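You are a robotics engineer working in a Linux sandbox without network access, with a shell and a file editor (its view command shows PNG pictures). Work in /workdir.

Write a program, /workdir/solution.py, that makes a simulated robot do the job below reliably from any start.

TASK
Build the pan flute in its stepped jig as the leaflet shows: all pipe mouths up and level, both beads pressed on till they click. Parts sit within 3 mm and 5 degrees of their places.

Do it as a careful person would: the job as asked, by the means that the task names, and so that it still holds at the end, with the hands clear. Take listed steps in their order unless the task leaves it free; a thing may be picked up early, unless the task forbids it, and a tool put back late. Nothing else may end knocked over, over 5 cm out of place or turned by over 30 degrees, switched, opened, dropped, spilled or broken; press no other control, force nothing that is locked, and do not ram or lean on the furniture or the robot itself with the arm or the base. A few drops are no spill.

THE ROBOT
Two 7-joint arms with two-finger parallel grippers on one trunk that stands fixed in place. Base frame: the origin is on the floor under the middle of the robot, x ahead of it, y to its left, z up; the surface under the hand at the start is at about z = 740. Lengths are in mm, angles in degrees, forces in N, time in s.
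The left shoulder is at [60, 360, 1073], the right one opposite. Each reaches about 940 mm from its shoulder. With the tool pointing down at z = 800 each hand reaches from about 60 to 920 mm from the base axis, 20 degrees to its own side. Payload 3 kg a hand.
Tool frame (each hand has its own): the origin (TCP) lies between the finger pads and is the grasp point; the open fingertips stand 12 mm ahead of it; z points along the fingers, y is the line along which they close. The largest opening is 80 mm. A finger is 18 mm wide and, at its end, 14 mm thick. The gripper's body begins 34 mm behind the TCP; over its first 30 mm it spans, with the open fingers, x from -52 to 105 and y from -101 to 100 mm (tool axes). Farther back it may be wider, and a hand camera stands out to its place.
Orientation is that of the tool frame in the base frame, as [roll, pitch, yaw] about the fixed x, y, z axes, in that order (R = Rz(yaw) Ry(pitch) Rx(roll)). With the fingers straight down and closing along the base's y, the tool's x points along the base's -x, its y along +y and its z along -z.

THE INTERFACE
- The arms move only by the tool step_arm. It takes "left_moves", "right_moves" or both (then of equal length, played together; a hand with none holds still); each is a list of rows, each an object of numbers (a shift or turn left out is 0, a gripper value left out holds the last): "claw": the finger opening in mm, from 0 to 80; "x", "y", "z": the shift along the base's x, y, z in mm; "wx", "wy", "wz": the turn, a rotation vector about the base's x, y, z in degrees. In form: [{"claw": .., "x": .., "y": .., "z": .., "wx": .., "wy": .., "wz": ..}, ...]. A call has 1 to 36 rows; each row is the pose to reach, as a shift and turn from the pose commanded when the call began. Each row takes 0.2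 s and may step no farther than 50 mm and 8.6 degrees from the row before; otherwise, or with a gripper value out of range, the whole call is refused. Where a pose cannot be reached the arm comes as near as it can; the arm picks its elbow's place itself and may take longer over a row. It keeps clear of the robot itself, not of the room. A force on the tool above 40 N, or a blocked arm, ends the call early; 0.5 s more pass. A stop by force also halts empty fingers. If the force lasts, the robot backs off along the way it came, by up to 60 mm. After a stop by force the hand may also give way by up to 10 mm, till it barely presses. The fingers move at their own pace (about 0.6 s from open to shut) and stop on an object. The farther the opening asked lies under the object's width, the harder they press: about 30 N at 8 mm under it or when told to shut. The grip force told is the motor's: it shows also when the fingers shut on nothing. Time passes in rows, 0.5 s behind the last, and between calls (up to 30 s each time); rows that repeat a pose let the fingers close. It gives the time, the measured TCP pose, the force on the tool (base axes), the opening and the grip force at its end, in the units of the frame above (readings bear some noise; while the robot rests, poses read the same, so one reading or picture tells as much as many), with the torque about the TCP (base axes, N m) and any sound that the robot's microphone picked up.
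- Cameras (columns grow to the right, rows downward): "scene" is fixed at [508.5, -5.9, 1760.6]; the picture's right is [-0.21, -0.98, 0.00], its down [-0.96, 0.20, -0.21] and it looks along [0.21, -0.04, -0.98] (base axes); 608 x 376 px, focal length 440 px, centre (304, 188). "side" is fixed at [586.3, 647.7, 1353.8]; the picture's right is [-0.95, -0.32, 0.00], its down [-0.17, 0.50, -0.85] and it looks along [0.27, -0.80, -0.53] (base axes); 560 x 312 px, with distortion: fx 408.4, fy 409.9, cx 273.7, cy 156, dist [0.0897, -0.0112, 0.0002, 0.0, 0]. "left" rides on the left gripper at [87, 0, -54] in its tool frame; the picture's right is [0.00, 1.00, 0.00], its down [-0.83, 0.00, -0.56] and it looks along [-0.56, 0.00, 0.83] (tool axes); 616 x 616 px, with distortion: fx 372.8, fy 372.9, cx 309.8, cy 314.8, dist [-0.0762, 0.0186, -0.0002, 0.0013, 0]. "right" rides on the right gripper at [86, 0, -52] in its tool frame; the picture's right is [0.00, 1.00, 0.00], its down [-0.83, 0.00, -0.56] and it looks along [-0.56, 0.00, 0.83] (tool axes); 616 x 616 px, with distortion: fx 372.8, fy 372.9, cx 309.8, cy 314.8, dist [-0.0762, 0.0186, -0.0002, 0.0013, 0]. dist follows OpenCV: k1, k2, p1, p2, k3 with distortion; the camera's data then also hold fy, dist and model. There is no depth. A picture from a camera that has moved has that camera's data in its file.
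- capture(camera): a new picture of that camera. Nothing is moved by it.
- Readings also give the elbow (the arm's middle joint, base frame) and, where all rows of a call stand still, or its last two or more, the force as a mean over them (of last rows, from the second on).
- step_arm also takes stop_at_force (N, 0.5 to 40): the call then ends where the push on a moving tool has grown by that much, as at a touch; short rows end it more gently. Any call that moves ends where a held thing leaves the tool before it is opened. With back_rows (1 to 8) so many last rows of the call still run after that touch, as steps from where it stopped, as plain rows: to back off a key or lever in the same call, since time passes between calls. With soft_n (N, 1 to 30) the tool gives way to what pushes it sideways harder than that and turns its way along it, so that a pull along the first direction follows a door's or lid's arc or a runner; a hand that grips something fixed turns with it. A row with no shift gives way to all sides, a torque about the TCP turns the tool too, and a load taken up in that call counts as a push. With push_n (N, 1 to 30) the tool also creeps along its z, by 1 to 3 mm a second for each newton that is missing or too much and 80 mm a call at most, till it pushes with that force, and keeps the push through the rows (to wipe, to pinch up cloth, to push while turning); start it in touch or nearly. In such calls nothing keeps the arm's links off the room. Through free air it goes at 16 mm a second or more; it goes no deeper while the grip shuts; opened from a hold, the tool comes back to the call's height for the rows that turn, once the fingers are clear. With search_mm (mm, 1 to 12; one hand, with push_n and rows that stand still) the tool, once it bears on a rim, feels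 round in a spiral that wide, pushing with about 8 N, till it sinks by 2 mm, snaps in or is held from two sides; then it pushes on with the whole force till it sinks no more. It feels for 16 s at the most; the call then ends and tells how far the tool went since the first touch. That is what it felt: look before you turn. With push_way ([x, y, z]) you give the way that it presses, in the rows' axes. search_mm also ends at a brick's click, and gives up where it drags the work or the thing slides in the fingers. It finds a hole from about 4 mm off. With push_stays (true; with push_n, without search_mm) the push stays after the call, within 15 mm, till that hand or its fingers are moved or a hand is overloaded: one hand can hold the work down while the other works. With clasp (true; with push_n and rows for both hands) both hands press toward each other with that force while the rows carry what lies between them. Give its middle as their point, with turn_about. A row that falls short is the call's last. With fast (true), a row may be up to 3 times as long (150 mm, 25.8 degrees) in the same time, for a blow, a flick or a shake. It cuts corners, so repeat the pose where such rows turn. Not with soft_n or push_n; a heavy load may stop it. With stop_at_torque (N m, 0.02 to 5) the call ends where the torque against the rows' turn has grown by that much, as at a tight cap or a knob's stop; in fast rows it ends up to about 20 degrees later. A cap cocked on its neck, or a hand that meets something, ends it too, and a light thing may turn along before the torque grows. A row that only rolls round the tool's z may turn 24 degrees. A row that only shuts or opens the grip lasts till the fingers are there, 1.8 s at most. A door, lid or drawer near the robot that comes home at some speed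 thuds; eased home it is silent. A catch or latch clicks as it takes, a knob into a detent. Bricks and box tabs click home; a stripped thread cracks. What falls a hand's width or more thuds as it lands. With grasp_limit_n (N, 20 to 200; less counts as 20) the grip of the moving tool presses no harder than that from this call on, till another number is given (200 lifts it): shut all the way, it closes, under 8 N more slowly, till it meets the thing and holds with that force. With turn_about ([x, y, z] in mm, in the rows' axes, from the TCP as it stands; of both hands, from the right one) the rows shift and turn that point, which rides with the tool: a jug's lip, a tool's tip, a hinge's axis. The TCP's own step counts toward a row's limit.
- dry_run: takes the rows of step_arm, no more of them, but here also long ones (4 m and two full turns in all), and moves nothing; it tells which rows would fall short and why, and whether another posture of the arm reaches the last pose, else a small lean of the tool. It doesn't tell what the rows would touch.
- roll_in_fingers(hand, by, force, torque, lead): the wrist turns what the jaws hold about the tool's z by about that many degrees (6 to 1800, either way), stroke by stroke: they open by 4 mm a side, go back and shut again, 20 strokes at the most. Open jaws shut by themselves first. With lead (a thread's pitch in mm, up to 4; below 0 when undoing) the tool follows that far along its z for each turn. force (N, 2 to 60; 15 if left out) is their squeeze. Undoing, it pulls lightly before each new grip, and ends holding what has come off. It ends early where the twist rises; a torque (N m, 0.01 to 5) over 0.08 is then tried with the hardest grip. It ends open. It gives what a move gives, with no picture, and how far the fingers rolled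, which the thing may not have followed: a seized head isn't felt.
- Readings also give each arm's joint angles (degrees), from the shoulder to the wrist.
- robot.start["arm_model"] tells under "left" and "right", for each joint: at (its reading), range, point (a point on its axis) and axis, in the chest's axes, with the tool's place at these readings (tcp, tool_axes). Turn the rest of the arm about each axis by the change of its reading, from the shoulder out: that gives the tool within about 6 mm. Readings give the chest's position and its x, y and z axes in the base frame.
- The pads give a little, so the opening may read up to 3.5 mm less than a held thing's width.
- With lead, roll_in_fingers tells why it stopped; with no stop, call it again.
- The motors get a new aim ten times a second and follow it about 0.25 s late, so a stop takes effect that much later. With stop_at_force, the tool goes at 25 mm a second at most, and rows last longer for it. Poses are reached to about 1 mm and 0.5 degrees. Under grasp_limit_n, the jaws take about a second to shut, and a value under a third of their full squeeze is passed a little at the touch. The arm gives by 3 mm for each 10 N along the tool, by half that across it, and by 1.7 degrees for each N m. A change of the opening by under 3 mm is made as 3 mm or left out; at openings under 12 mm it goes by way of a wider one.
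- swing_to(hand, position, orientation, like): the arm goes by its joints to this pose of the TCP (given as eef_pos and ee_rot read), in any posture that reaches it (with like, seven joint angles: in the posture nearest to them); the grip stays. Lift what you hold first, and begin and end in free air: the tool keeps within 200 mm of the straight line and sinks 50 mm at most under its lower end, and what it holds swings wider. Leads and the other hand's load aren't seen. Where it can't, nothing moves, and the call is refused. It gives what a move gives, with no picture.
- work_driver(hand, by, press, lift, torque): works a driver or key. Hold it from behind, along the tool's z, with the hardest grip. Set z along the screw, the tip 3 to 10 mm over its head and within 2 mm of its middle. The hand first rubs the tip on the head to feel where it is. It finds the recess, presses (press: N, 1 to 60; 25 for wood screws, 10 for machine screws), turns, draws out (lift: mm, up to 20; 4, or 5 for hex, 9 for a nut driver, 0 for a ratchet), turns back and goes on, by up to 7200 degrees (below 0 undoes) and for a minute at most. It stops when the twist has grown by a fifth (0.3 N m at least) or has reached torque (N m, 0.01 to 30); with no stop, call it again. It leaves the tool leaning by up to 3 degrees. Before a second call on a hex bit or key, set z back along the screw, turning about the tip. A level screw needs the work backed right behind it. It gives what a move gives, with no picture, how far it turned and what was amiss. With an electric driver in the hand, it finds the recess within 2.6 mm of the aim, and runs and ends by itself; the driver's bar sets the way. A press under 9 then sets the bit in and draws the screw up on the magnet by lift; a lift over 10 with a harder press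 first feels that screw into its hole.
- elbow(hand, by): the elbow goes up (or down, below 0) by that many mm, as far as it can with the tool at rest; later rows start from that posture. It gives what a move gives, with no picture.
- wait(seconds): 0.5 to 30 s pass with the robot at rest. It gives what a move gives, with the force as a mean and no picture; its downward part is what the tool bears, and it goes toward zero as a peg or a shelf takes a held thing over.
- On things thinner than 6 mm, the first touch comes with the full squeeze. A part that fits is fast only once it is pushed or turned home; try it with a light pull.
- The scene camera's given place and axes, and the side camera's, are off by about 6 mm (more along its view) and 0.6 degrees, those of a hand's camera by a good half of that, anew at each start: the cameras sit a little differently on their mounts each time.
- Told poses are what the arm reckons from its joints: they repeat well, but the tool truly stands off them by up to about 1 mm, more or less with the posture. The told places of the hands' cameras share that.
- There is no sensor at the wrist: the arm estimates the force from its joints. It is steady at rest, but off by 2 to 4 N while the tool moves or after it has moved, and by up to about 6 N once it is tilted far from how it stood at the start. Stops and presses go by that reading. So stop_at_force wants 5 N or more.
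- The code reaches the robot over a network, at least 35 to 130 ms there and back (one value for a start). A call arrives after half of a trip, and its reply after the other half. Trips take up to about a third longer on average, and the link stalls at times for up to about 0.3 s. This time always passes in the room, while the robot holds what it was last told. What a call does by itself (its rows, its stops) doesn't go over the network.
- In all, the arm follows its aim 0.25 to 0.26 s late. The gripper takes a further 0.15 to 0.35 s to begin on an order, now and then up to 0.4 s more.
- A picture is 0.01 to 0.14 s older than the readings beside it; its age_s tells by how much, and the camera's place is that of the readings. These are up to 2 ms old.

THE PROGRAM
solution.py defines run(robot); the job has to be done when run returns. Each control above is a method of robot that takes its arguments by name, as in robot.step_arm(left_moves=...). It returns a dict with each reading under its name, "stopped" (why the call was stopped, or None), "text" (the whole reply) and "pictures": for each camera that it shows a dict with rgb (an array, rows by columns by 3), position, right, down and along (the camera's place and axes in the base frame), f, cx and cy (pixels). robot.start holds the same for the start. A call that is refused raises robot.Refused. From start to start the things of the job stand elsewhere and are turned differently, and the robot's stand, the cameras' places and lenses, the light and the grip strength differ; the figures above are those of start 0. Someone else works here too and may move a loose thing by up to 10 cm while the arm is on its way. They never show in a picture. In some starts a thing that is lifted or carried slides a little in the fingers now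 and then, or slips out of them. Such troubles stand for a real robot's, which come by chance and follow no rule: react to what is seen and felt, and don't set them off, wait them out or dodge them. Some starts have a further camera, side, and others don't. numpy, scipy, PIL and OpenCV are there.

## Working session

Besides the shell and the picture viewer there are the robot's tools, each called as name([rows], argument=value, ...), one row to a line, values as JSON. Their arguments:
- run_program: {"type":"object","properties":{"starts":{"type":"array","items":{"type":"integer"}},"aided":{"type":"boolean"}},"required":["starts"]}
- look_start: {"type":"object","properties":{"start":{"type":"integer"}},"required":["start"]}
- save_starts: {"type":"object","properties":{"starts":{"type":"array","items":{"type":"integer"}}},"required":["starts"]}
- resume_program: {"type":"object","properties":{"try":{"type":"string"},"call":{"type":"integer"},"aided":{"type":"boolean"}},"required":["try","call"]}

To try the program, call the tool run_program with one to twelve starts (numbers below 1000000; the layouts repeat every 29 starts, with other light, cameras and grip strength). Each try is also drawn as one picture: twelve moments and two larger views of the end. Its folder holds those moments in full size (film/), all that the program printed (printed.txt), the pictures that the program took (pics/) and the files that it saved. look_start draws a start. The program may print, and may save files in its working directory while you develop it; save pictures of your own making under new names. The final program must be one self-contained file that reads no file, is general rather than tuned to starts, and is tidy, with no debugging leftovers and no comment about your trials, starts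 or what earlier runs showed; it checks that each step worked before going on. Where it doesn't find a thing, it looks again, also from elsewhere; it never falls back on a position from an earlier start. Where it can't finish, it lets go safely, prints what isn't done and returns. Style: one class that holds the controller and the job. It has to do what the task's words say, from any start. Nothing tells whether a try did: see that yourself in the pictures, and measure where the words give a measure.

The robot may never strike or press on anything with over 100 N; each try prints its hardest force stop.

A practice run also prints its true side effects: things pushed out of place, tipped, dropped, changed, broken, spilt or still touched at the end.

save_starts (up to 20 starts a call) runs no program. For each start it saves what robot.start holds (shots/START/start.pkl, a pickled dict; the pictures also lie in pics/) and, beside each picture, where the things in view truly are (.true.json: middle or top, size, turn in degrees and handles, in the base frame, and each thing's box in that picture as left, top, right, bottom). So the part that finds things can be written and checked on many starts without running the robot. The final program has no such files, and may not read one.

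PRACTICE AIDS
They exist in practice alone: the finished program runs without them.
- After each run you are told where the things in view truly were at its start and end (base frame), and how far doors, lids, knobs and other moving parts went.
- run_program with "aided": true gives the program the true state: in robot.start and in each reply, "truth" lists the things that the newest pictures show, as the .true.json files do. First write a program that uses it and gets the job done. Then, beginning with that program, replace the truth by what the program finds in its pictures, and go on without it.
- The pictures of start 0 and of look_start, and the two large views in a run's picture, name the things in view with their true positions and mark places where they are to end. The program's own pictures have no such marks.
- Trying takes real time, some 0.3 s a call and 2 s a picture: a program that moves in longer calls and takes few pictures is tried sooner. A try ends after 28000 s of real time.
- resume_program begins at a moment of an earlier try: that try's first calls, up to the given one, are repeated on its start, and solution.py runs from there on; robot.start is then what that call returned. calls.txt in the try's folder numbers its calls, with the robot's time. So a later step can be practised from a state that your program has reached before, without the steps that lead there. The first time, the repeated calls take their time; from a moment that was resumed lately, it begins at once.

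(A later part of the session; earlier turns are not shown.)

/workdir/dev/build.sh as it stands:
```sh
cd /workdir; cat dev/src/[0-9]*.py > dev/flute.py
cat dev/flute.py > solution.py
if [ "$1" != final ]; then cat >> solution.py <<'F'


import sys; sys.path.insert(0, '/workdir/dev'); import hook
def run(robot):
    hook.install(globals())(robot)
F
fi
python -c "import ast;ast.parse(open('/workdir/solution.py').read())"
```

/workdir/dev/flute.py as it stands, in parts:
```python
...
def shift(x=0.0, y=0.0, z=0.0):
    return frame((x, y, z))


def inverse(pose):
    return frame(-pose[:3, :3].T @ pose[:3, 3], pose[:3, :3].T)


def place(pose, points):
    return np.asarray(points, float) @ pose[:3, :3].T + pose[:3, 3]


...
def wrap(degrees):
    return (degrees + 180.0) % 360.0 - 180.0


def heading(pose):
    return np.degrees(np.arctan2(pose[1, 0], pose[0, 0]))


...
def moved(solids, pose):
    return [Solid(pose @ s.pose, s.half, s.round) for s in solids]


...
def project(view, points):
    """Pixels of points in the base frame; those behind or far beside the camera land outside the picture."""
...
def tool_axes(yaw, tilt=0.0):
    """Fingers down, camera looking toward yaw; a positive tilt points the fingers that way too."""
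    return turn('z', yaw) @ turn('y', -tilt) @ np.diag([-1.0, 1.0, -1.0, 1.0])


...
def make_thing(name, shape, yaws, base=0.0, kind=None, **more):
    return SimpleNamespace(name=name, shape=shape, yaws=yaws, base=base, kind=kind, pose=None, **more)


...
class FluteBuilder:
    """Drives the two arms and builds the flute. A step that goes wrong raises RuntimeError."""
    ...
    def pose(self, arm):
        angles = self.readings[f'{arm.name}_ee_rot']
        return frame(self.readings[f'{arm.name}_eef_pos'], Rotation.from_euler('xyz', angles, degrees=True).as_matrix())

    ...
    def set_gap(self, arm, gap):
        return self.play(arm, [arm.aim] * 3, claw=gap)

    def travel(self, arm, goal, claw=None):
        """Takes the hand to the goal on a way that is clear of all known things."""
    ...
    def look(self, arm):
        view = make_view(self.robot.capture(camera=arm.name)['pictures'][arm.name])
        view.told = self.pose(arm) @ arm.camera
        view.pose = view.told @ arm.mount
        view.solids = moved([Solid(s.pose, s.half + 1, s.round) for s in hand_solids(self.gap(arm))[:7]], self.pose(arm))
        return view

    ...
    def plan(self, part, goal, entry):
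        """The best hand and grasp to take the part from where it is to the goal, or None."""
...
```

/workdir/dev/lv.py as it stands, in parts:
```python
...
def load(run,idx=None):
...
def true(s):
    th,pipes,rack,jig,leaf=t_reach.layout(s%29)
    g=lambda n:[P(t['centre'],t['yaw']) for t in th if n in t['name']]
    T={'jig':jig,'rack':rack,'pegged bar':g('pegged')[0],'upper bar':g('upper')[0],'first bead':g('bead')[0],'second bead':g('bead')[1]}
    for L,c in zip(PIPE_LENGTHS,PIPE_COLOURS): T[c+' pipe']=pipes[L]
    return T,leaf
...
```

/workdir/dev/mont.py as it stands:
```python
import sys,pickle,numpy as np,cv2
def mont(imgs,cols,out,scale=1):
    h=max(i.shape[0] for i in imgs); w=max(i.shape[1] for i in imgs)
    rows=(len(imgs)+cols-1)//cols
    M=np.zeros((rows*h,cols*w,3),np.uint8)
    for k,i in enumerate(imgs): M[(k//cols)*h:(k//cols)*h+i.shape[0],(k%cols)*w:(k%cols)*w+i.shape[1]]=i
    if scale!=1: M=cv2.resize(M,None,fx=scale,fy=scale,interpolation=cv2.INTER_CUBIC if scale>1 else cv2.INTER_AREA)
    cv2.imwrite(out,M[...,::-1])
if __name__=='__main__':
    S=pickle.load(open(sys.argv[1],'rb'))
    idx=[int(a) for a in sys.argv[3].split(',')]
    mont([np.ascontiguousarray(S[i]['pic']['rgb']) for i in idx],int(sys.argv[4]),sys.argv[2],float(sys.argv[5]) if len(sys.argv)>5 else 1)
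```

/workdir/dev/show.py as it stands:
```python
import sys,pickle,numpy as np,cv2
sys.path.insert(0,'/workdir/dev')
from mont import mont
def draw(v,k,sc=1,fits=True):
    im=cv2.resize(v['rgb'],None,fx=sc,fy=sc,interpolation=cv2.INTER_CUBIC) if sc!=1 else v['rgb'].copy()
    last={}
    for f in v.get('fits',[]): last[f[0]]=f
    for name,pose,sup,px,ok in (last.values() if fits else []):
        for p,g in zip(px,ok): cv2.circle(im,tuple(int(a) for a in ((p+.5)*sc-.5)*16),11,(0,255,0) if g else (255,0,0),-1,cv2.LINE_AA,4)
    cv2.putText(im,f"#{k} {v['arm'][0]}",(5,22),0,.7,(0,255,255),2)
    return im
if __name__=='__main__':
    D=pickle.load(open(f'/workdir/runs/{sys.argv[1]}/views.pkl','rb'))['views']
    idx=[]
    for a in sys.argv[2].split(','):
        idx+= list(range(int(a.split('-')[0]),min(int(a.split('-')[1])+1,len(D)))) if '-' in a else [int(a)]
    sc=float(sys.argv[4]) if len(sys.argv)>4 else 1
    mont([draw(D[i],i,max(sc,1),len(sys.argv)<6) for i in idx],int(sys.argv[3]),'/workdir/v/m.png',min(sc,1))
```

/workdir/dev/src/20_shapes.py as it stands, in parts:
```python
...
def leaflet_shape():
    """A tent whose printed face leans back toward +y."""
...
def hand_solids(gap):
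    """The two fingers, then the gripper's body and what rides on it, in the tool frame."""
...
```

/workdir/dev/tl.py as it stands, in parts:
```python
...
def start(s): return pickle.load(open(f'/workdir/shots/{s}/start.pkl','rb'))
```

```bash
cd /workdir; cat > dev/lg.sh <<'E'
# lg.sh RUN pattern [n] : log from the pattern on
sed -n "/$2/,\$p" /workdir/runs/$1/log.txt | grep -v "^\[ *[0-9]*\] \(confirm\|inspect\|sight_jig\|use\|above_seat\|plan\|CHECKPOINT\)" | sed -E 's/q \[[^]]*\]//; s/^\[ *[0-9]+\] //; s/namespace.*//; s/ +/ /g; s/claw=None //; s/stop_at_force/saf/' | cut -c1-${4:-260} | head -${3:-40}
E
echo ==102; grep -n "heard\|stopped" runs/013_start102/log.txt | sed -E 's/q \[[^]]*\]//' | cut -c1-420; echo ==100;  grep -n "heard\|stopped" runs/013_start100/log.txt | sed -E 's/q \[[^]]*\]//' | cut -c1-300; echo ==107; sh dev/lg.sh 013_start107 "install upper" 22 400; echo ==104; sh dev/lg.sh 013_start104 "install first" 16 400
```

```text
==102
729:[  502]   play r n=3 claw=26  t=300.8 at [608.4 -62.  890.7] err [ 1.8  1.9 18.   0.1 -0.5  0.1] F [-0.5, 1.0, 1.3] gap 26.0 0.1   {'heard': 'snap'}
819:[  570]   play l n=6 claw=None {'stop_at_force': 16} t=349.6 at [423.6 -64.1 893.6] err [ 0.3 -0.3  5.4 -0.4 -0.   0.2] F [-4.1, 3.5, 14.4] gap 17.0 38.6   {'heard': 'snap'}
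826:[  580]   play l n=11 claw=None {'stop_at_force': 28} t=352.4 at [424.6 -65.  890.7] err [ 1.3 -1.2 18.5 -0.3 -0.3  0.3] F [-4.4, 3.7, 4.3] gap 17.0 39.0   {'stops so far': '1, the hardest at 41 N', 'stopped in row 11 (left hand)': 'the force on the tool passed its limit at 41 N (the readings are from after the stop); the commanded pose is now the measured one'}
==100
727:[  514]   play r n=11 claw=None {'stop_at_force': 28} t=318.8 at [815.5 -45.2 890.1] err [ 1.1  0.9 16.5  0.3 -0.6 -0.3] F [-0.7, -1.4, 23.1] gap 17.1 29.3   {'heard': 'snap'}
790:[  571]   play r n=11 claw=None {'stop_at_force': 28} t=346.3 at [ 816.  -225.6  888.4] err [ 1.4  1.1 15.6  0.3 -0.8 -0.2] F [-2.4, 1.1, 25.9] gap 17.1 28.9   {'heard': 'snap'}
==107
install upper bar
pick upper bar 
park left
travel left [ 400. 500. 1190.]
 play l n=21 t=276.1 at [ 399.5 500.6 1189.8] err [-0.5 0.6 -0.2 -0. -0. -0.1] F [1.0, -0.9, -2.1] gap 22.9 0.1 
travel right [ 700.2 -168.4 810.3] 42
 play r n=17 claw=42 t=280.1 at [ 700.4 -168.3 809.6] err [ 0.2 0.1 -0.7 0.1 0.1 -0.1] F [-0.2, -0.2, -0.1] gap 41.7 0.1 
 look #66
 fit upper bar [66] sup 1.00 n 257 at [ 702.1 -168.2 738.9] 3.3 d [ 1.89 0.15 -0.96 0. -0.06 0. ] 0.0s
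 play r n=1 t=281.0 at [ 702.2 -168.2 798.9] err [ 0.1 -0. -0.4 0.1 0.2 -0.1] F [1.1, 0.8, -0.3] gap 41.7 0.1 
 play r n=10 {'saf': 8} t=283.6 at [ 702.2 -168.1 754. ] err [ 0.1 0.1 -0.3 0.1 0.2 -0.1] F [-0.2, 1.1, 0.4] gap 41.7 0.0 
 look #67
 fit upper bar [67] sup 0.95 n 261 at [ 702.1 -168.4 739.1] 3.3 d [-0. -0.22 0.12 0.12 -0.04 0.02] 0.0s
 play r n=3 claw=0 t=285.1 at [ 702.2 -168. 753.9] err [ 0.1 0.2 -0.4 0.1 0.2 -0.1] F [-0.7, 0.9, 1.7] gap 27.6 28.2 
 play r n=5 t=286.9 at [ 702. -167.7 809. ] err [-0.1 0.5 0.1 0.1 0.2 -0.1] F [-0.3, 0.6, 1.1] gap 0.0 20.2 {'stopped in row 5 (right hand)': 'the held thing left the tool; the commanded pose is now the measured one'}
 look #68
 fit upper bar [68] sup 0.27 n 152 at [ 701.7 -169.1 793.4] 4.9 d [ 0.38 -1.36 0.74 -0.21 0.04 -1.62] 0.0s
 fit upper bar [68] sup 0.27 n 140 at [ 710.9 -166.6 799.7] 3.0 d [-8.35 0.61 -4.12 0.2 -5.87 0.23] 0.0s
pick RAISED the upper bar is not in the fingers as it was
install RAISED no hand can take the upper bar to its place
build RAISED no hand can take the upper bar to its place
Traceback (most recent call last):
==104
install first bead
pick first bead 
travel right [ 603.9 -221.6 810.2] 33
 play r n=16 claw=33 t=277.1 at [ 604.1 -221.5 810.8] err [ 0.2 0.1 0.6 0.1 -0. -0. ] F [-1.4, 1.4, 1.2] gap 34.7 0.1 
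 look #70
 fit first bead [70] sup 0.66 n 78 at [ 603.7 -221.5 740.2] 0.0 d [-0.21 0.13 0.01 -0.02 -0.05 -0. ] 0.0s
 play r n=1 t=277.9 at [ 603.3 -221.3 800.5] err [-0.4 0.2 0.3 0.1 0. -0. ] F [-0.8, 1.0, 1.3] gap 34.7 0.0 
 play r n=9 {'saf': 8} t=280.3 at [ 603.8 -221.1 755.6] err [ 0.1 0.4 0.4 0.1 0. -0. ] F [0.0, 1.9, 3.0] gap 34.7 0.0 
 look #71
 fit first bead [71] sup 0.70 n 72 at [ 603.9 -221.1 739.6] 0.0 d [ 0.19 0.41 -0.55 0.02 -0.01 0. ] 0.0s
 play r n=3 claw=0 t=281.7 at [ 603.8 -221.1 755.3] err [ 0.1 0.4 0.1 0.1 0. -0. ] F [0.0, 1.7, 2.6] gap 17.2 26.6 
 play r n=5 t=283.1 at [ 603.3 -221.2 803.5] err [-0.4 0.3 -6.8 0.1 0. -0. ] F [-1.5, 0.6, -1.6] gap 0.0 20.4 {'stopped in row 5 (right hand)': 'the held thing left the tool; the commanded pose is now the measured one'}
 look #72
 fit first bead [72] sup 0.02 n 10 at [ 603.1 -221.6 788.4] 0.0 d [ 0. -0. 0. 0. 0. -0.] 0.0s
 fit first bead [72] sup 0.00 n 0 at [ 603.1 -221.6 788.4] 0.0 d [ 0. 0. -0. -0. 0. 0.] 0.0s
pick RAISED the first bead is not in the fingers as it was
```

```bash
cd /workdir; python - <<'E'
import sys,pickle; sys.path.insert(0,'dev')
from show import draw; from mont import mont
ims=[]
for r,idx in (('013_start107',(66,68)),('013_start104',(70,72,73,74,76)),('013_start103',(68,69,70)),('013_start105',(0,3))):
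    D=pickle.load(open(f'runs/{r}/views.pkl','rb'))['views']
    ims+=[draw(D[i],f'{r[-3:]}:{i}') for i in idx if i<len(D)]
mont(ims,4,'v/m.png',0.65)
E
sh dev/lg.sh 013_start103 "install first" 14; grep -A12 "spot rack" runs/013_start105/log.txt | cut -c1-200;  sh dev/lg.sh 013_start104 "pick RAISED the first" 24
```

```text
install first bead
pick first bead 
travel right [651.2 -21. 810.1] 33
 play r n=16 claw=33 t=270.6 at [650.7 -20.7 810.1] err [-0.5 0.3 0. -0.1 -0.1 -0.3] F [-2.1, -2.4, -0.2] gap 34.7 0.1 
 look #68
 fit first bead [68] sup 0.81 n 78 at [651.2 -20.6 740.3] 0.0 d [ 0.03 0.46 0.27 -0.01 0.01 -0. ] 0.0s
pick RAISED the first bead is not where it was
seek first bead
aim right [651.2 -21. 760. ] 330 29.813015313266416 -20 [first bead]
travel right [ 635.4 -31. 1000.6]
 play r n=22 t=276.0 at [ 635.3 -31.3 1000.8] err [-0.1 -0.3 0.2 0.2 0.1 0. ] F [-2.7, -1.5, -1.7] gap 34.7 0.0 
aim -> True 4.8s
 look #69
spot first bead [#69] [651.2 -21. 740. ] 210
[   29] spot rack [#0,#1,#2,#3,#4] [815.4 -35.6 740.1] 420 4.0
[   29]     fit rack [0, 1, 2, 3, 4] sup 0.23 n 522 at [ 754.7 -123.5  740. ] 1.9 d [-8.5   4.54  0.03  0.01  0.   -1.07] 0.1s
[   29]     fit rack [0, 1, 2, 3, 4] sup 0.44 n 466 at [814.9  -8.8 740.3] 90.0 d [ 2.72 -7.47  0.34  0.03  0.01 -0.  ] 0.0s
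[   30]     fit rack [0, 1, 2, 3, 4] sup 0.32 n 564 at [ 711.  -266.3  740. ] 4.1 d [  3.6  -10.77   0.01   0.02   0.03   4.06] 0.1s
[   30]     fit rack [0, 1, 2, 3, 4] sup 0.13 n 635 at [677.9 -77.  740. ] 75.2 d [ 0.32 -6.57 -0.03  0.    0.    0.19] 0.1s
[   30] spot -> False 0.5s
[   30] spot pegged bar [#0,#1,#2,#3,#4] [815.4 -35.6 740.1] 450
[   31]     fit pegged bar [0, 1, 2, 3, 4] sup 0.68 n 2048 at [ 713.7 -234.7  740.7] 4.6 d [ 0.14 -1.15  0.72  0.04  0.03  0.63] 0.2s
[   31]     fit pegged bar [0, 1, 2, 3, 4] sup 0.31 n 2004 at [ 797.8 -227.9  740.6] 4.6 d [-5.59  0.07  0.61 -0.01  0.01  0.65] 0.2s
[   31]     fit pegged bar [0, 1, 2, 3, 4] sup 0.31 n 1534 at [ 609.4 -243.2  740.8] 4.9 d [ 7.16  1.66  0.85 -0.   -0.02 -1.15] 0.1s
[   31]     fit pegged bar [0, 1, 2, 3, 4] sup 0.09 n 329 at [410.5 -23.9 740. ] 60.3 d [ 2.39  1.24  0.01  0.    0.   -1.69] 0.0s
[   31] spot -> True 1.3s
[   31] Traceback (most recent call last):
pick RAISED the first bead is not in the fingers as it was
pick first bead 
travel right [ 603.7 -221.5 810.2] 33
 play r n=4 claw=33 t=284.6 at [ 603.7 -221. 810.8] err [ 0. 0.5 0.6 0.1 0. -0. ] F [-1.8, 0.1, -0.5] gap 33.0 0.1 
 look #73
 fit first bead [73] sup 0.08 n 78 at [ 603.5 -222.5 740.1] 0.0 d [-0.15 -1.01 -0.12 0.03 -0.02 -0. ] 0.0s
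pick RAISED the first bead is not where it was
seek first bead
aim right [ 603.7 -221.5 760. ] 330 14.299447386491295 -20 [first bead]
travel right [ 587.4 -226.1 999.5]
 play r n=10 t=287.5 at [ 586.8 -226.3 999.9] err [-0.6 -0.2 0.4 0.1 -0.1 0.1] F [0.3, 1.2, -0.6] gap 33.0 0.0 
aim -> True 2.3s
 look #74
spot first bead [#74] [ 603.7 -221.5 740. ] 210
 fit first bead [74] sup 0.63 n 78 at [ 596.8 -234.4 740. ] 0.0 d [-3.86 -0.89 -0.02 0. -0. 0. ] 0.0s
 fit first bead [74] sup 0.23 n 79 at [ 736.7 -433.8 740. ] 0.0 d [ 0.98 -2.28 0.03 0. 0. 0. ] 0.0s
 fit first bead [74] sup 0.23 n 78 at [ 486.8 -388.3 740. ] 0.0 d [ 0.09 1.17 -0.01 0. 0. 0. ] 0.0s
 fit first bead [74] sup 0.33 n 79 at [ 711.7 -436.1 740.1] -0.0 d [ 2.96 -4.58 0.08 0. 0. -0. ] 0.0s
spot -> True 0.1s
pick first bead 
travel right [ 596.8 -234.4 810. ] 33
 play r n=10 claw=33 t=290.3 at [ 597.2 -235.2 809.8] err [ 0.4 -0.8 -0.2 -0.1 -0. -0.1] F [-1.1, 3.2, 1.4] gap 33.0 0.1 
 look #75
 fit first bead [75] sup 0.51 n 77 at [ 597.2 -233.6 740.4] -0.0 d [ 0.32 0.84 0.43 -0.01 0. -0. ] 0.0s
```

View /workdir/v/m.png

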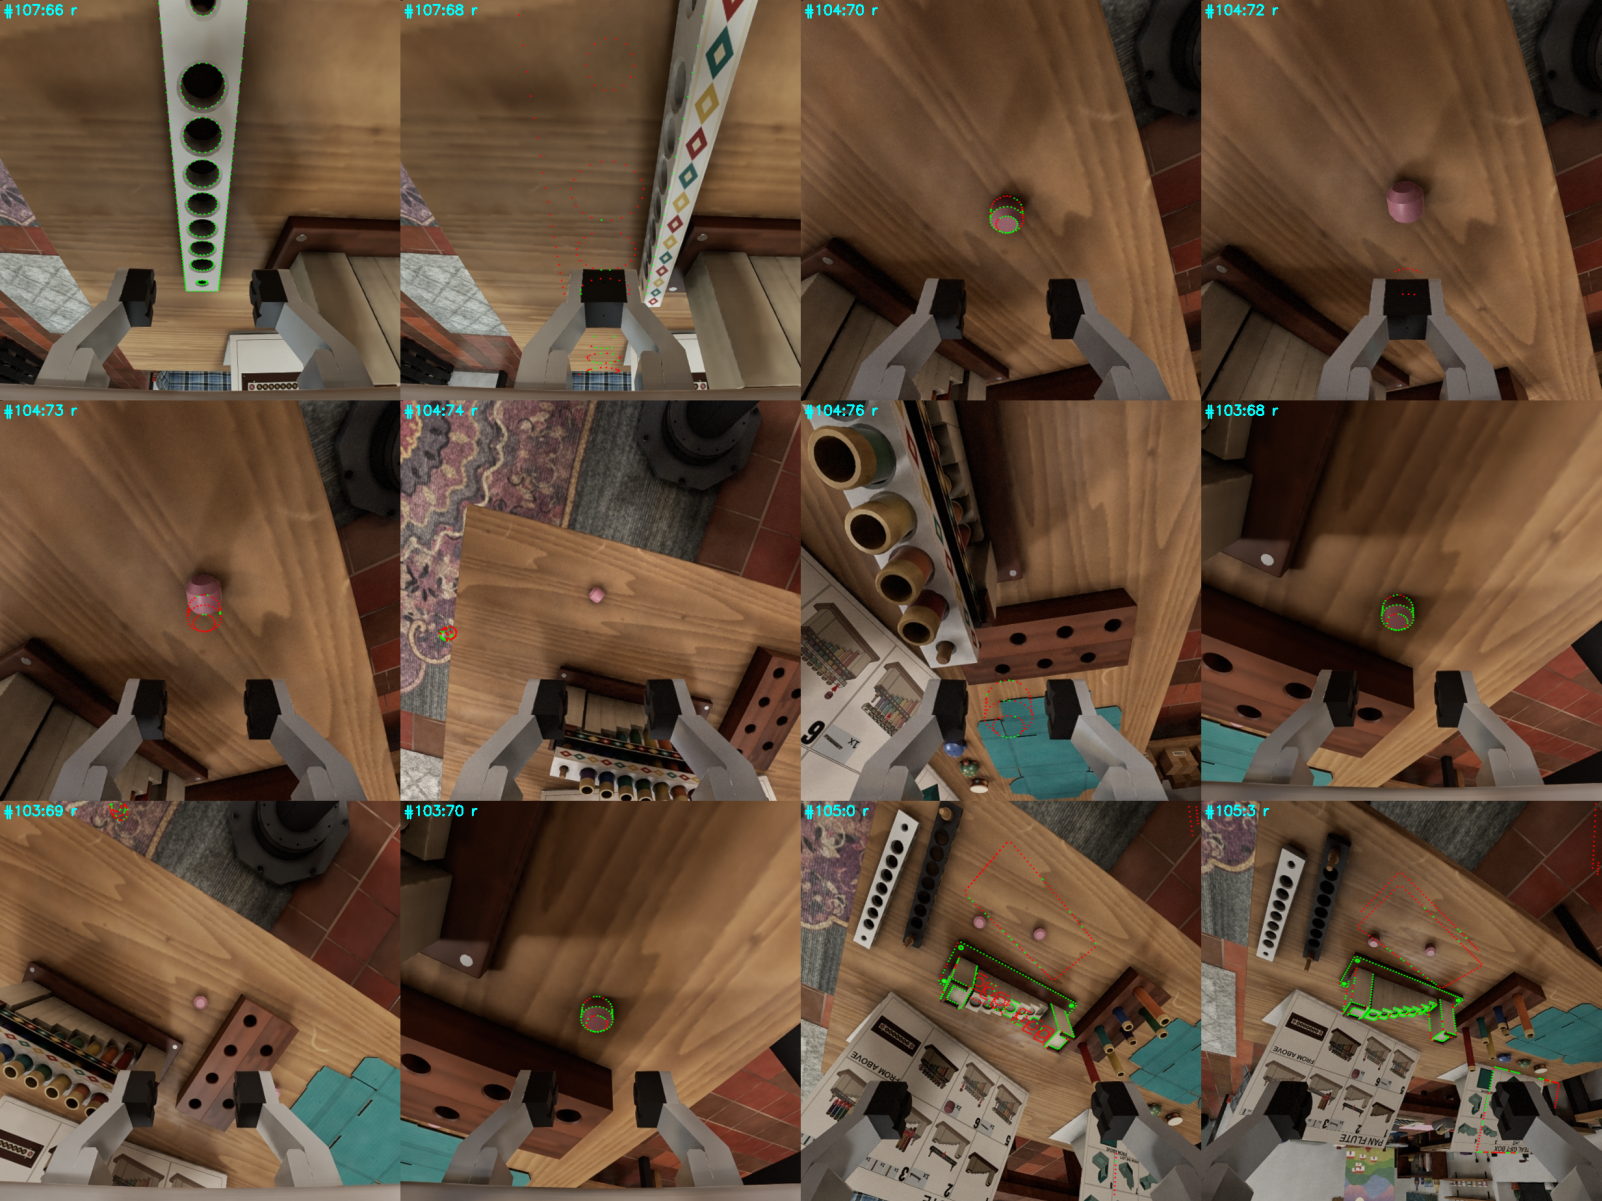

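```bash
cd /workdir; cat > dev/t_plan.py <<'E'
import sys;sys.path.insert(0,'/workdir/dev')
from lv import *; import time,types
def builder(s):
    st=start(s%29); b=FluteBuilder(types.SimpleNamespace(start=st)); T,leaf=true(s)
    for t in [b.jig,b.rack]+b.parts: t.pose=T[t.name]
    l=make_thing('leaflet',leaflet_shape(),[0]); l.pose=leaf; b.leaflets=[l]; b.unseen=[]
    for a in b.arms: a.calibrated=True; a.parked=True
    return b
def desc(part,p):
    if p is None: return 'NONE'
    g=part.pose@p.grip; return f'{p.cost:.0f}{p.arm.name[0]}{np.degrees(np.arcsin(-g[2,0])):+.0f}'
if __name__=='__main__':
  for s in map(int,sys.argv[1:]):
    b=builder(s); t0=time.time(); o=[]
    for part in b.parts:
        p=b.plan(part,b.jig.pose@part.seat,part.entry); d=desc(part,p)
        if p is None: d+=f'@{part.pose[:2,3].round()}{place(inverse(b.jig.pose),part.pose[:3,3])[:2].round()}{wrap(heading(part.pose)-heading(b.jig.pose)):.0f}'
        o.append(d); part.pose=b.jig.pose@part.seat; part.done=True
    print(s,b.jig.pose[:2,3].round(),*o,round(time.time()-t0),flush=True)
E
(python dev/t_plan.py $(seq 0 2 28) > /tmp/a.txt &  python dev/t_plan.py $(seq 1 2 28) > /tmp/b.txt; wait); sort -n /tmp/a.txt /tmp/b.txt | sed 's/\. /,/g; s/\.\]/]/g; s/, */,/g'
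```

```text
0 [765,-85] 2r-0 2l+10 2r-0 4r-30 2r-0 3r+10 2r-0 3r+20 2r-0 18l-40 3r+10 9
1 [765,-35] 2r-0 2l-0 2r+10 3l+10 2r+10 4l+10 2r+10 4r+30 2r-0 3l+10 2r-0 7
2 [ 765,-135] 1r-0 2r+20 2r-0 3r+20 2r-0 2r+10 2r-0 2r+10 3r+10 3r+10 4r+20 8
3 [765,-35] 1r-0 2l-0 2r+10 3l+10 2r+10 4l+10 2r+10 4r+30 4r-0 NONE@[816,98][-133,51]1 NONE@[837,-61][26,72]99 7
4 [515,-65] NONE@[359,-63][156,-2]87 1r-0 2r-0 2r-0 2l-0 2r-0 2r-0 2r-0 2l-0 2r-0 2l-0 2
5 [515,-65] NONE@[493,50][  22,-115]-13 1r-0 2r-0 2r-0 2l-0 2r-0 2r-0 2r-0 2r-0 2r-0 5l-20 3
6 [765,-35] 1r-0 2l-0 2r+10 3l+10 2r+10 4l+10 2r+10 4r+30 2r-0 2l-0 3r-0 7
7 [515,35] 3l-0 1l-0 2l-0 2l-0 2l-0 2r-0 2l-0 2l-0 2r-0 3r+10 2l-0 3
8 [765,-85] NONE@[847,-71][-14,82]-167 4r+30 3r+20 4r-30 2r-0 3r+20 2r-0 3r+20 3r-0 5r+20 2r-0 13
9 [765,-85] 2r-0 2l+10 2r-0 4r-30 2r-0 3r+10 2r-0 3r+20 2r-0 3r+10 3r+10 9
10 [515,35] 3l-0 1l-0 2l-0 2l-0 2l-0 2r-0 2l-0 2l-0 2r-0 4l+20 4r+10 3
11 [815,-35] 5r+20 3l+20 6l+30 7l+30 5r+20 11r-40 4r+20 10r-40 6r-20 3l+10 3r+10 12
12 [815,-35] 5r+20 3l+20 6l+30 7l+30 5r+20 11r-40 4r+20 10r-40 6r-20 NONE@[890,74][-109,75]62 3r+20 14
13 [ 815,-135] 2r-0 4r+30 3r+20 5r-30 2r+10 3r+20 2r+10 3r+20 3r-0 3r+10 2r-0 11
14 [515,-65] 1r-0 1r-0 2r-0 2r-0 2l-0 2r-0 2r-0 2r-0 2r-0 NONE@[ 489,-177][ 26,112]-123 2r-0 2
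15 [515,-65] 1r-0 1r-0 2r-0 2r-0 2l-0 2r-0 2r-0 2r-0 3r-0 4r-20 6r+20 4
16 [ 765,-135] 1r-0 2r+20 2r-0 3r+20 2r-0 2r+10 2r-0 2r+10 6r-0 3l+10 2r-0 10
17 [ 765,-135] 3r-0 2r+20 2r-0 3r+20 2r-0 2r+10 2r-0 2r+10 2r-0 5l+10 2r-0 9
18 [815,-35] 6r+20 3l+20 6l+30 7l+30 5r+20 11r-40 4r+20 10r-40 6r-20 4l+20 3r+10 12
19 [765,-85] 1r-0 2l+10 2r-0 4r-30 2r-0 3r+10 2r-0 3r+20 2r-0 NONE@[831,-67][-18,66]-10 2r-0 9
20 [765,15] 3r-0 1l-0 2l-0 2l-0 2l-0 3l+10 3l+10 4l+10 3r+10 3l-10 2r-0 4
21 [ 515,-165] 2l-0 1r-0 2r-0 2r-0 2r-0 2r-0 2l-0 2r-0 2r-0 2l-0 2l-0 3
22 [565,-15] 1r-0 1r-0 2l-0 2r+10 2l-0 2l-0 2l-0 2l+10 2l-0 NONE@[865,-14][-300,-1]-166 NONE@[ 614,-121][-49,106]-86 2
23 [515,35] 1l-0 1l-0 2l-0 2l-0 2l-0 2r-0 2l-0 2l-0 2r-0 2l-0 4l-10 3
24 [765,-85] 3r+10 2l+10 2r-0 4r-30 2r-0 3r+10 2r-0 3r+20 2r-0 3l+10 3r+20 9
25 [515,-65] 1r-0 1r-0 2r-0 2r-0 2l-0 2r-0 2r-0 2r-0 2r-0 2l-0 NONE@[ 412,-130][103,65]88 2
26 [515,35] 3r-0 1l-0 2l-0 2l-0 2l-0 2r-0 2l-0 2l-0 2r-0 2l-0 5l-10 3
27 [ 765,-185] 1r-0 2r+10 2r-0 2r+10 2r-0 2r-0 2r-0 2r-0 2r-0 NONE@[ 851,-159][-26,86]170 2r-0 9
28 [ 765,-135] 1r-0 2r+20 2r-0 3r+20 2r-0 2r+10 2r-0 2r+10 2r-0 2r-0 5r+20 10
```

```bash
cd /workdir; cat > dev/x_hand.py <<'E'
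def experiment(b):
    L,R=b.arms
    b.unseen=[]
    b.set_gap(R,24)
    b.travel(L,shift(520,330,1130)@tool_axes(-90,50))
    for yaw in (0,60,120,180,-60,-120):
        b.travel(R,shift(540,-100,1060)@tool_axes(yaw,0))
        v=b.look(L); VIEWS[-1]['other']=b.pose(R); VIEWS[-1]['q']=b.readings['right_joint angles']
E
cp dev/x_hand.py dev/exp.py; sh dev/build.sh
```

```text
(no output)
```

run_program(starts=[4])

```text
start 4: the program crashed; ended at 38 s after 16 calls; force stops 0; side effects: none; picture: runs/014_start4/film.png
truly, at the start (base frame, mm): pegged flute bar middle [359.0, -63.0, 767.0], turned -93.0 degrees; upper flute bar middle [271.0, -44.0, 747.0], turned -91.0 degrees; flute pipe middle [698.0, -85.0, 812.0], turned -180.0 degrees; flute pipe middle [698.0, 65.0, 805.0], turned 180.0 degrees; flute pipe middle [742.0, -60.0, 798.0], turned 180.0 degrees; flute pipe middle [742.0, 40.0, 795.0], turned 180.0 degrees; flute pipe middle [698.0, -35.0, 790.0], turned 180.0 degrees; flute pipe middle [698.0, 15.0, 785.0], turned 180.0 degrees; flute pipe middle [742.0, -10.0, 780.0], turned 180.0 degrees; locking bead middle [390.0, 86.0, 749.0], turned -65.0 degrees; locking bead middle [595.0, 80.0, 749.0], turned -51.0 degrees; leaflet middle [495.0, -327.0, 873.0], turned 172.0 degrees
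truly, at the end (base frame, mm): pegged flute bar middle [359.0, -63.0, 767.0], turned -93.0 degrees; upper flute bar middle [271.0, -44.0, 747.0], turned -91.0 degrees; flute pipe middle [698.0, -85.0, 812.0], turned -180.0 degrees; flute pipe middle [698.0, 65.0, 805.0], turned 180.0 degrees; flute pipe middle [742.0, -60.0, 798.0], turned 180.0 degrees; flute pipe middle [742.0, 40.0, 795.0], turned 180.0 degrees; flute pipe middle [698.0, -35.0, 790.0], turned 180.0 degrees; flute pipe middle [698.0, 15.0, 785.0], turned 180.0 degrees; flute pipe middle [742.0, -10.0, 780.0], turned 180.0 degrees; locking bead middle [390.0, 86.0, 749.0], turned -65.0 degrees; locking bead middle [595.0, 80.0, 749.0], turned -51.0 degrees; leaflet middle [495.0, -327.0, 873.0], turned 172.0 degrees
Traceback (most recent call last):
  File "solution.py", line 1087, in run
    hook.install(globals())(robot)
    ~~~~~~~~~~~~~~~~~~~~~~~^^^^^^^
  File "/workdir/dev/hook.py", line 88, in run
    log('jig',tw(b.jig.pose)); print('real',round(time.time()-t0))
              ~~^^^^^^^^^^^^
  File "/workdir/dev/hook.py", line 9, in <lambda>
    tw=lambda T:np.array2string(G['to_twist'](T),precision=2,suppress_small=True,max_line_width=200)
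                                ~~~~~~~~~~~~~^^^
  File "solution.py", line 84, in to_twist
    return np.r_[pose[:3, 3], Rotation.from_matrix(pose[:3, :3]).as_rotvec(degrees=True)]
                 ~~~~^^^^^^^
TypeError: 'NoneType' object is not subscriptable
```

```bash
cd /workdir; rm dev/exp.py; cat > dev/t_hand.py <<'E'
from lv import *; from mont import mont
D,V=load('014_start4'); ims=[]
for v in V:
    im=(255*(v.rgb/255)**.8).astype(np.uint8); im=cv2.resize(im,None,fx=2,fy=2,interpolation=cv2.INTER_CUBIC)
    for s in moved(hand_solids(24),v.d['other']):
        if s.round: segs=[place(s.pose,[(s.half[0]*np.cos(a),s.half[0]*np.sin(a),z*s.half[2]) for a in np.linspace(0,2*np.pi,40)]) for z in(-1,1)]
        else:
            c=np.array([(x,y,z) for x in(-1,1) for y in(-1,1) for z in(-1,1)]); segs=[place(s.pose,np.linspace(a,b,5)*s.half) for a in c for b in c if abs(a-b).sum()==2]
        for g in segs: cv2.polylines(im,[(project(v,g)*2).astype(np.int32)],False,(0,255,0),1,cv2.LINE_AA)
    c=(project(v,place(v.d['other'],(0,0,-130)))*2).astype(int); x0,y0=max(c[0]-300,0),max(c[1]-330,0)
    ims.append(im[y0:y0+660,x0:x0+600][::-1,::-1].copy())
mont(ims,3,'v/m.png')
E
python dev/t_hand.py
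```

```text
Traceback (most recent call last):
  File "/workdir/dev/t_hand.py", line 2, in <module>
    D,V=load('014_start4'); ims=[]
        ~~~~^^^^^^^^^^^^^^
  File "/workdir/dev/lv.py", line 6, in load
    D=pickle.load(open(f'/workdir/runs/{run}/views.pkl','rb')); V=[]
                  ~~~~^^^^^^^^^^^^^^^^^^^^^^^^^^^^^^^^^^^^^^^
FileNotFoundError: [Errno 2] No such file or directory: '/workdir/runs/014_start4/views.pkl'
```

View /workdir/v/m.png

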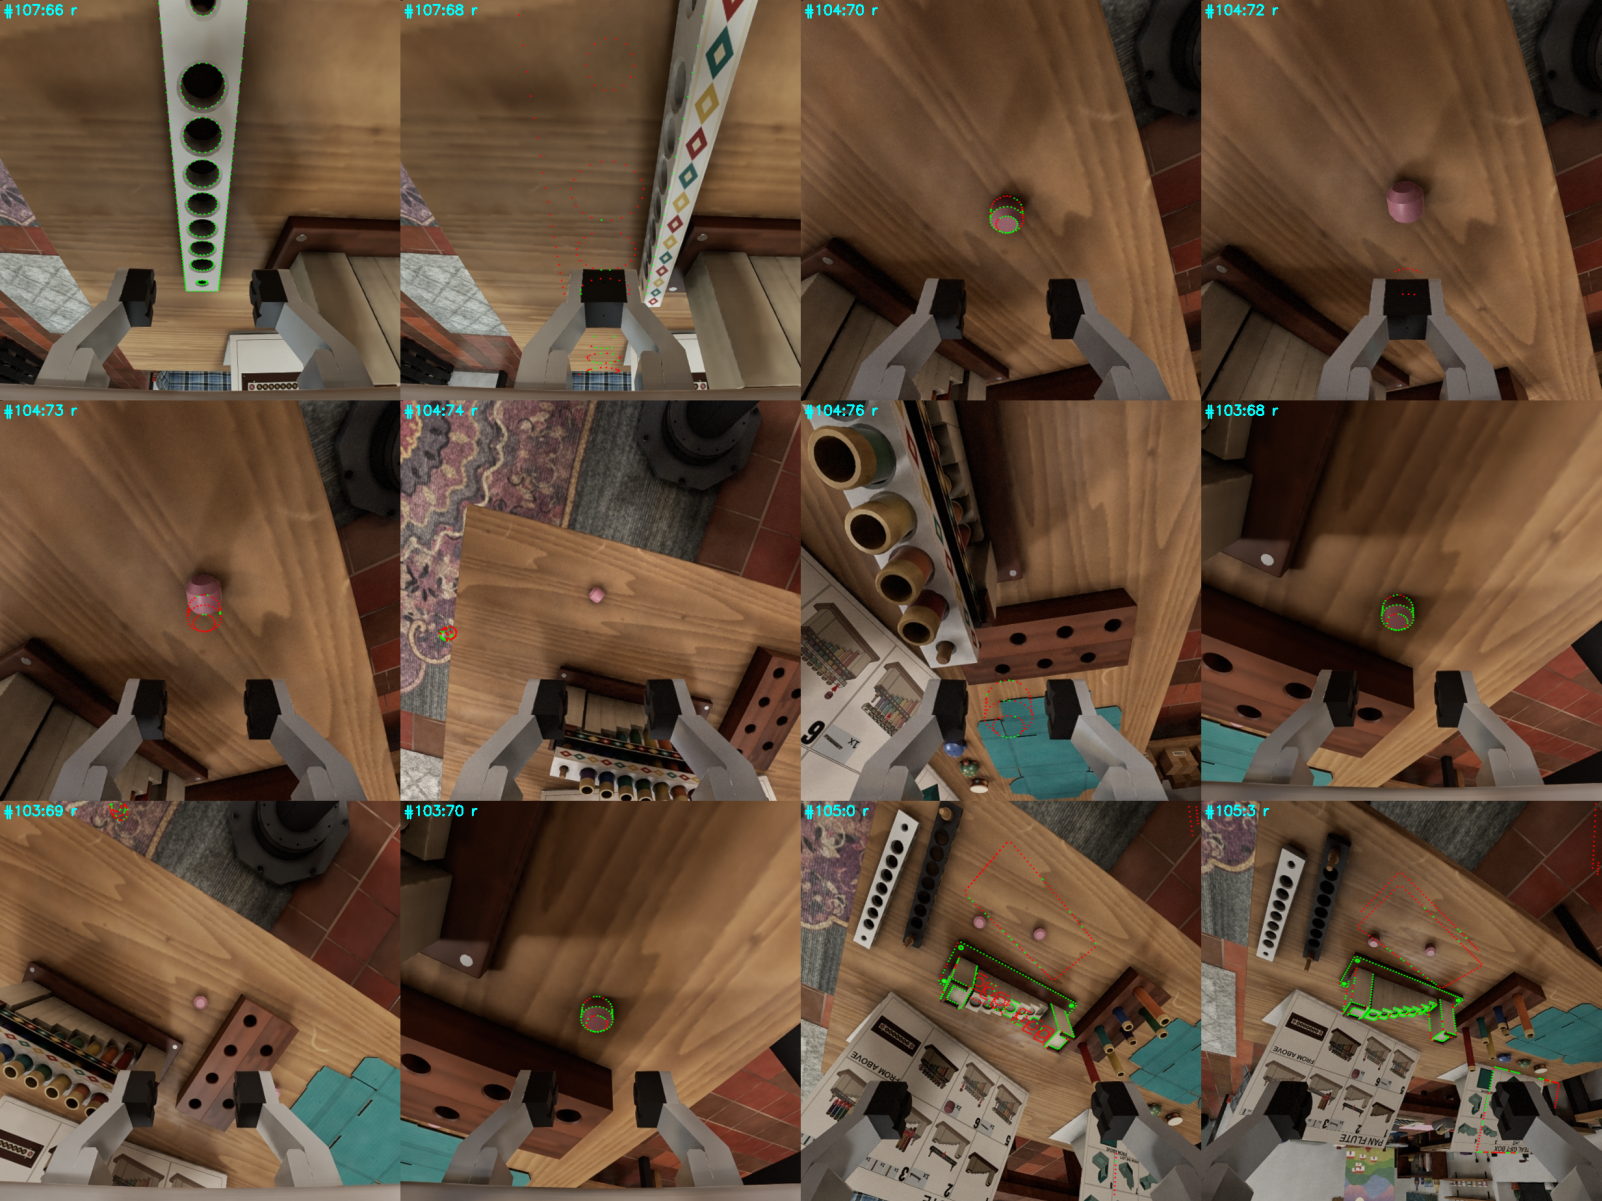

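```bash
cd /workdir; sed -i "s/log('jig',tw(b.jig.pose)); print/print/" dev/hook.py; cp dev/x_hand.py dev/exp.py; sed -i 's/014_start4/015_start4/' dev/t_hand.py
```

```text
(no output)
```

run_program(starts=[4])

```text
start 4: the program ran to its end; ended at 38 s after 16 calls; force stops 0; side effects: none; picture: runs/015_start4/film.png
truly, at the start (base frame, mm): pegged flute bar middle [359.0, -63.0, 767.0], turned -93.0 degrees; upper flute bar middle [271.0, -44.0, 747.0], turned -91.0 degrees; flute pipe middle [698.0, -85.0, 812.0], turned -180.0 degrees; flute pipe middle [698.0, 65.0, 805.0], turned 180.0 degrees; flute pipe middle [742.0, -60.0, 798.0], turned 180.0 degrees; flute pipe middle [742.0, 40.0, 795.0], turned 180.0 degrees; flute pipe middle [698.0, -35.0, 790.0], turned 180.0 degrees; flute pipe middle [698.0, 15.0, 785.0], turned 180.0 degrees; flute pipe middle [742.0, -10.0, 780.0], turned 180.0 degrees; locking bead middle [390.0, 86.0, 749.0], turned -65.0 degrees; locking bead middle [595.0, 80.0, 749.0], turned -51.0 degrees; leaflet middle [495.0, -327.0, 873.0], turned 172.0 degrees
truly, at the end (base frame, mm): pegged flute bar middle [359.0, -63.0, 767.0], turned -93.0 degrees; upper flute bar middle [271.0, -44.0, 747.0], turned -91.0 degrees; flute pipe middle [698.0, -85.0, 812.0], turned -180.0 degrees; flute pipe middle [698.0, 65.0, 805.0], turned 180.0 degrees; flute pipe middle [742.0, -60.0, 798.0], turned 180.0 degrees; flute pipe middle [742.0, 40.0, 795.0], turned 180.0 degrees; flute pipe middle [698.0, -35.0, 790.0], turned 180.0 degrees; flute pipe middle [698.0, 15.0, 785.0], turned 180.0 degrees; flute pipe middle [742.0, -10.0, 780.0], turned 180.0 degrees; locking bead middle [390.0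, 86.0, 749.0], turned -65.0 degrees; locking bead middle [595.0, 80.0, 749.0], turned -51.0 degrees; leaflet middle [495.0, -327.0, 873.0], turned 172.0 degrees
real 33
```

```bash
cd /workdir; rm dev/exp.py; rm v/m.png; python dev/t_hand.py
```

```text
(no output)
```

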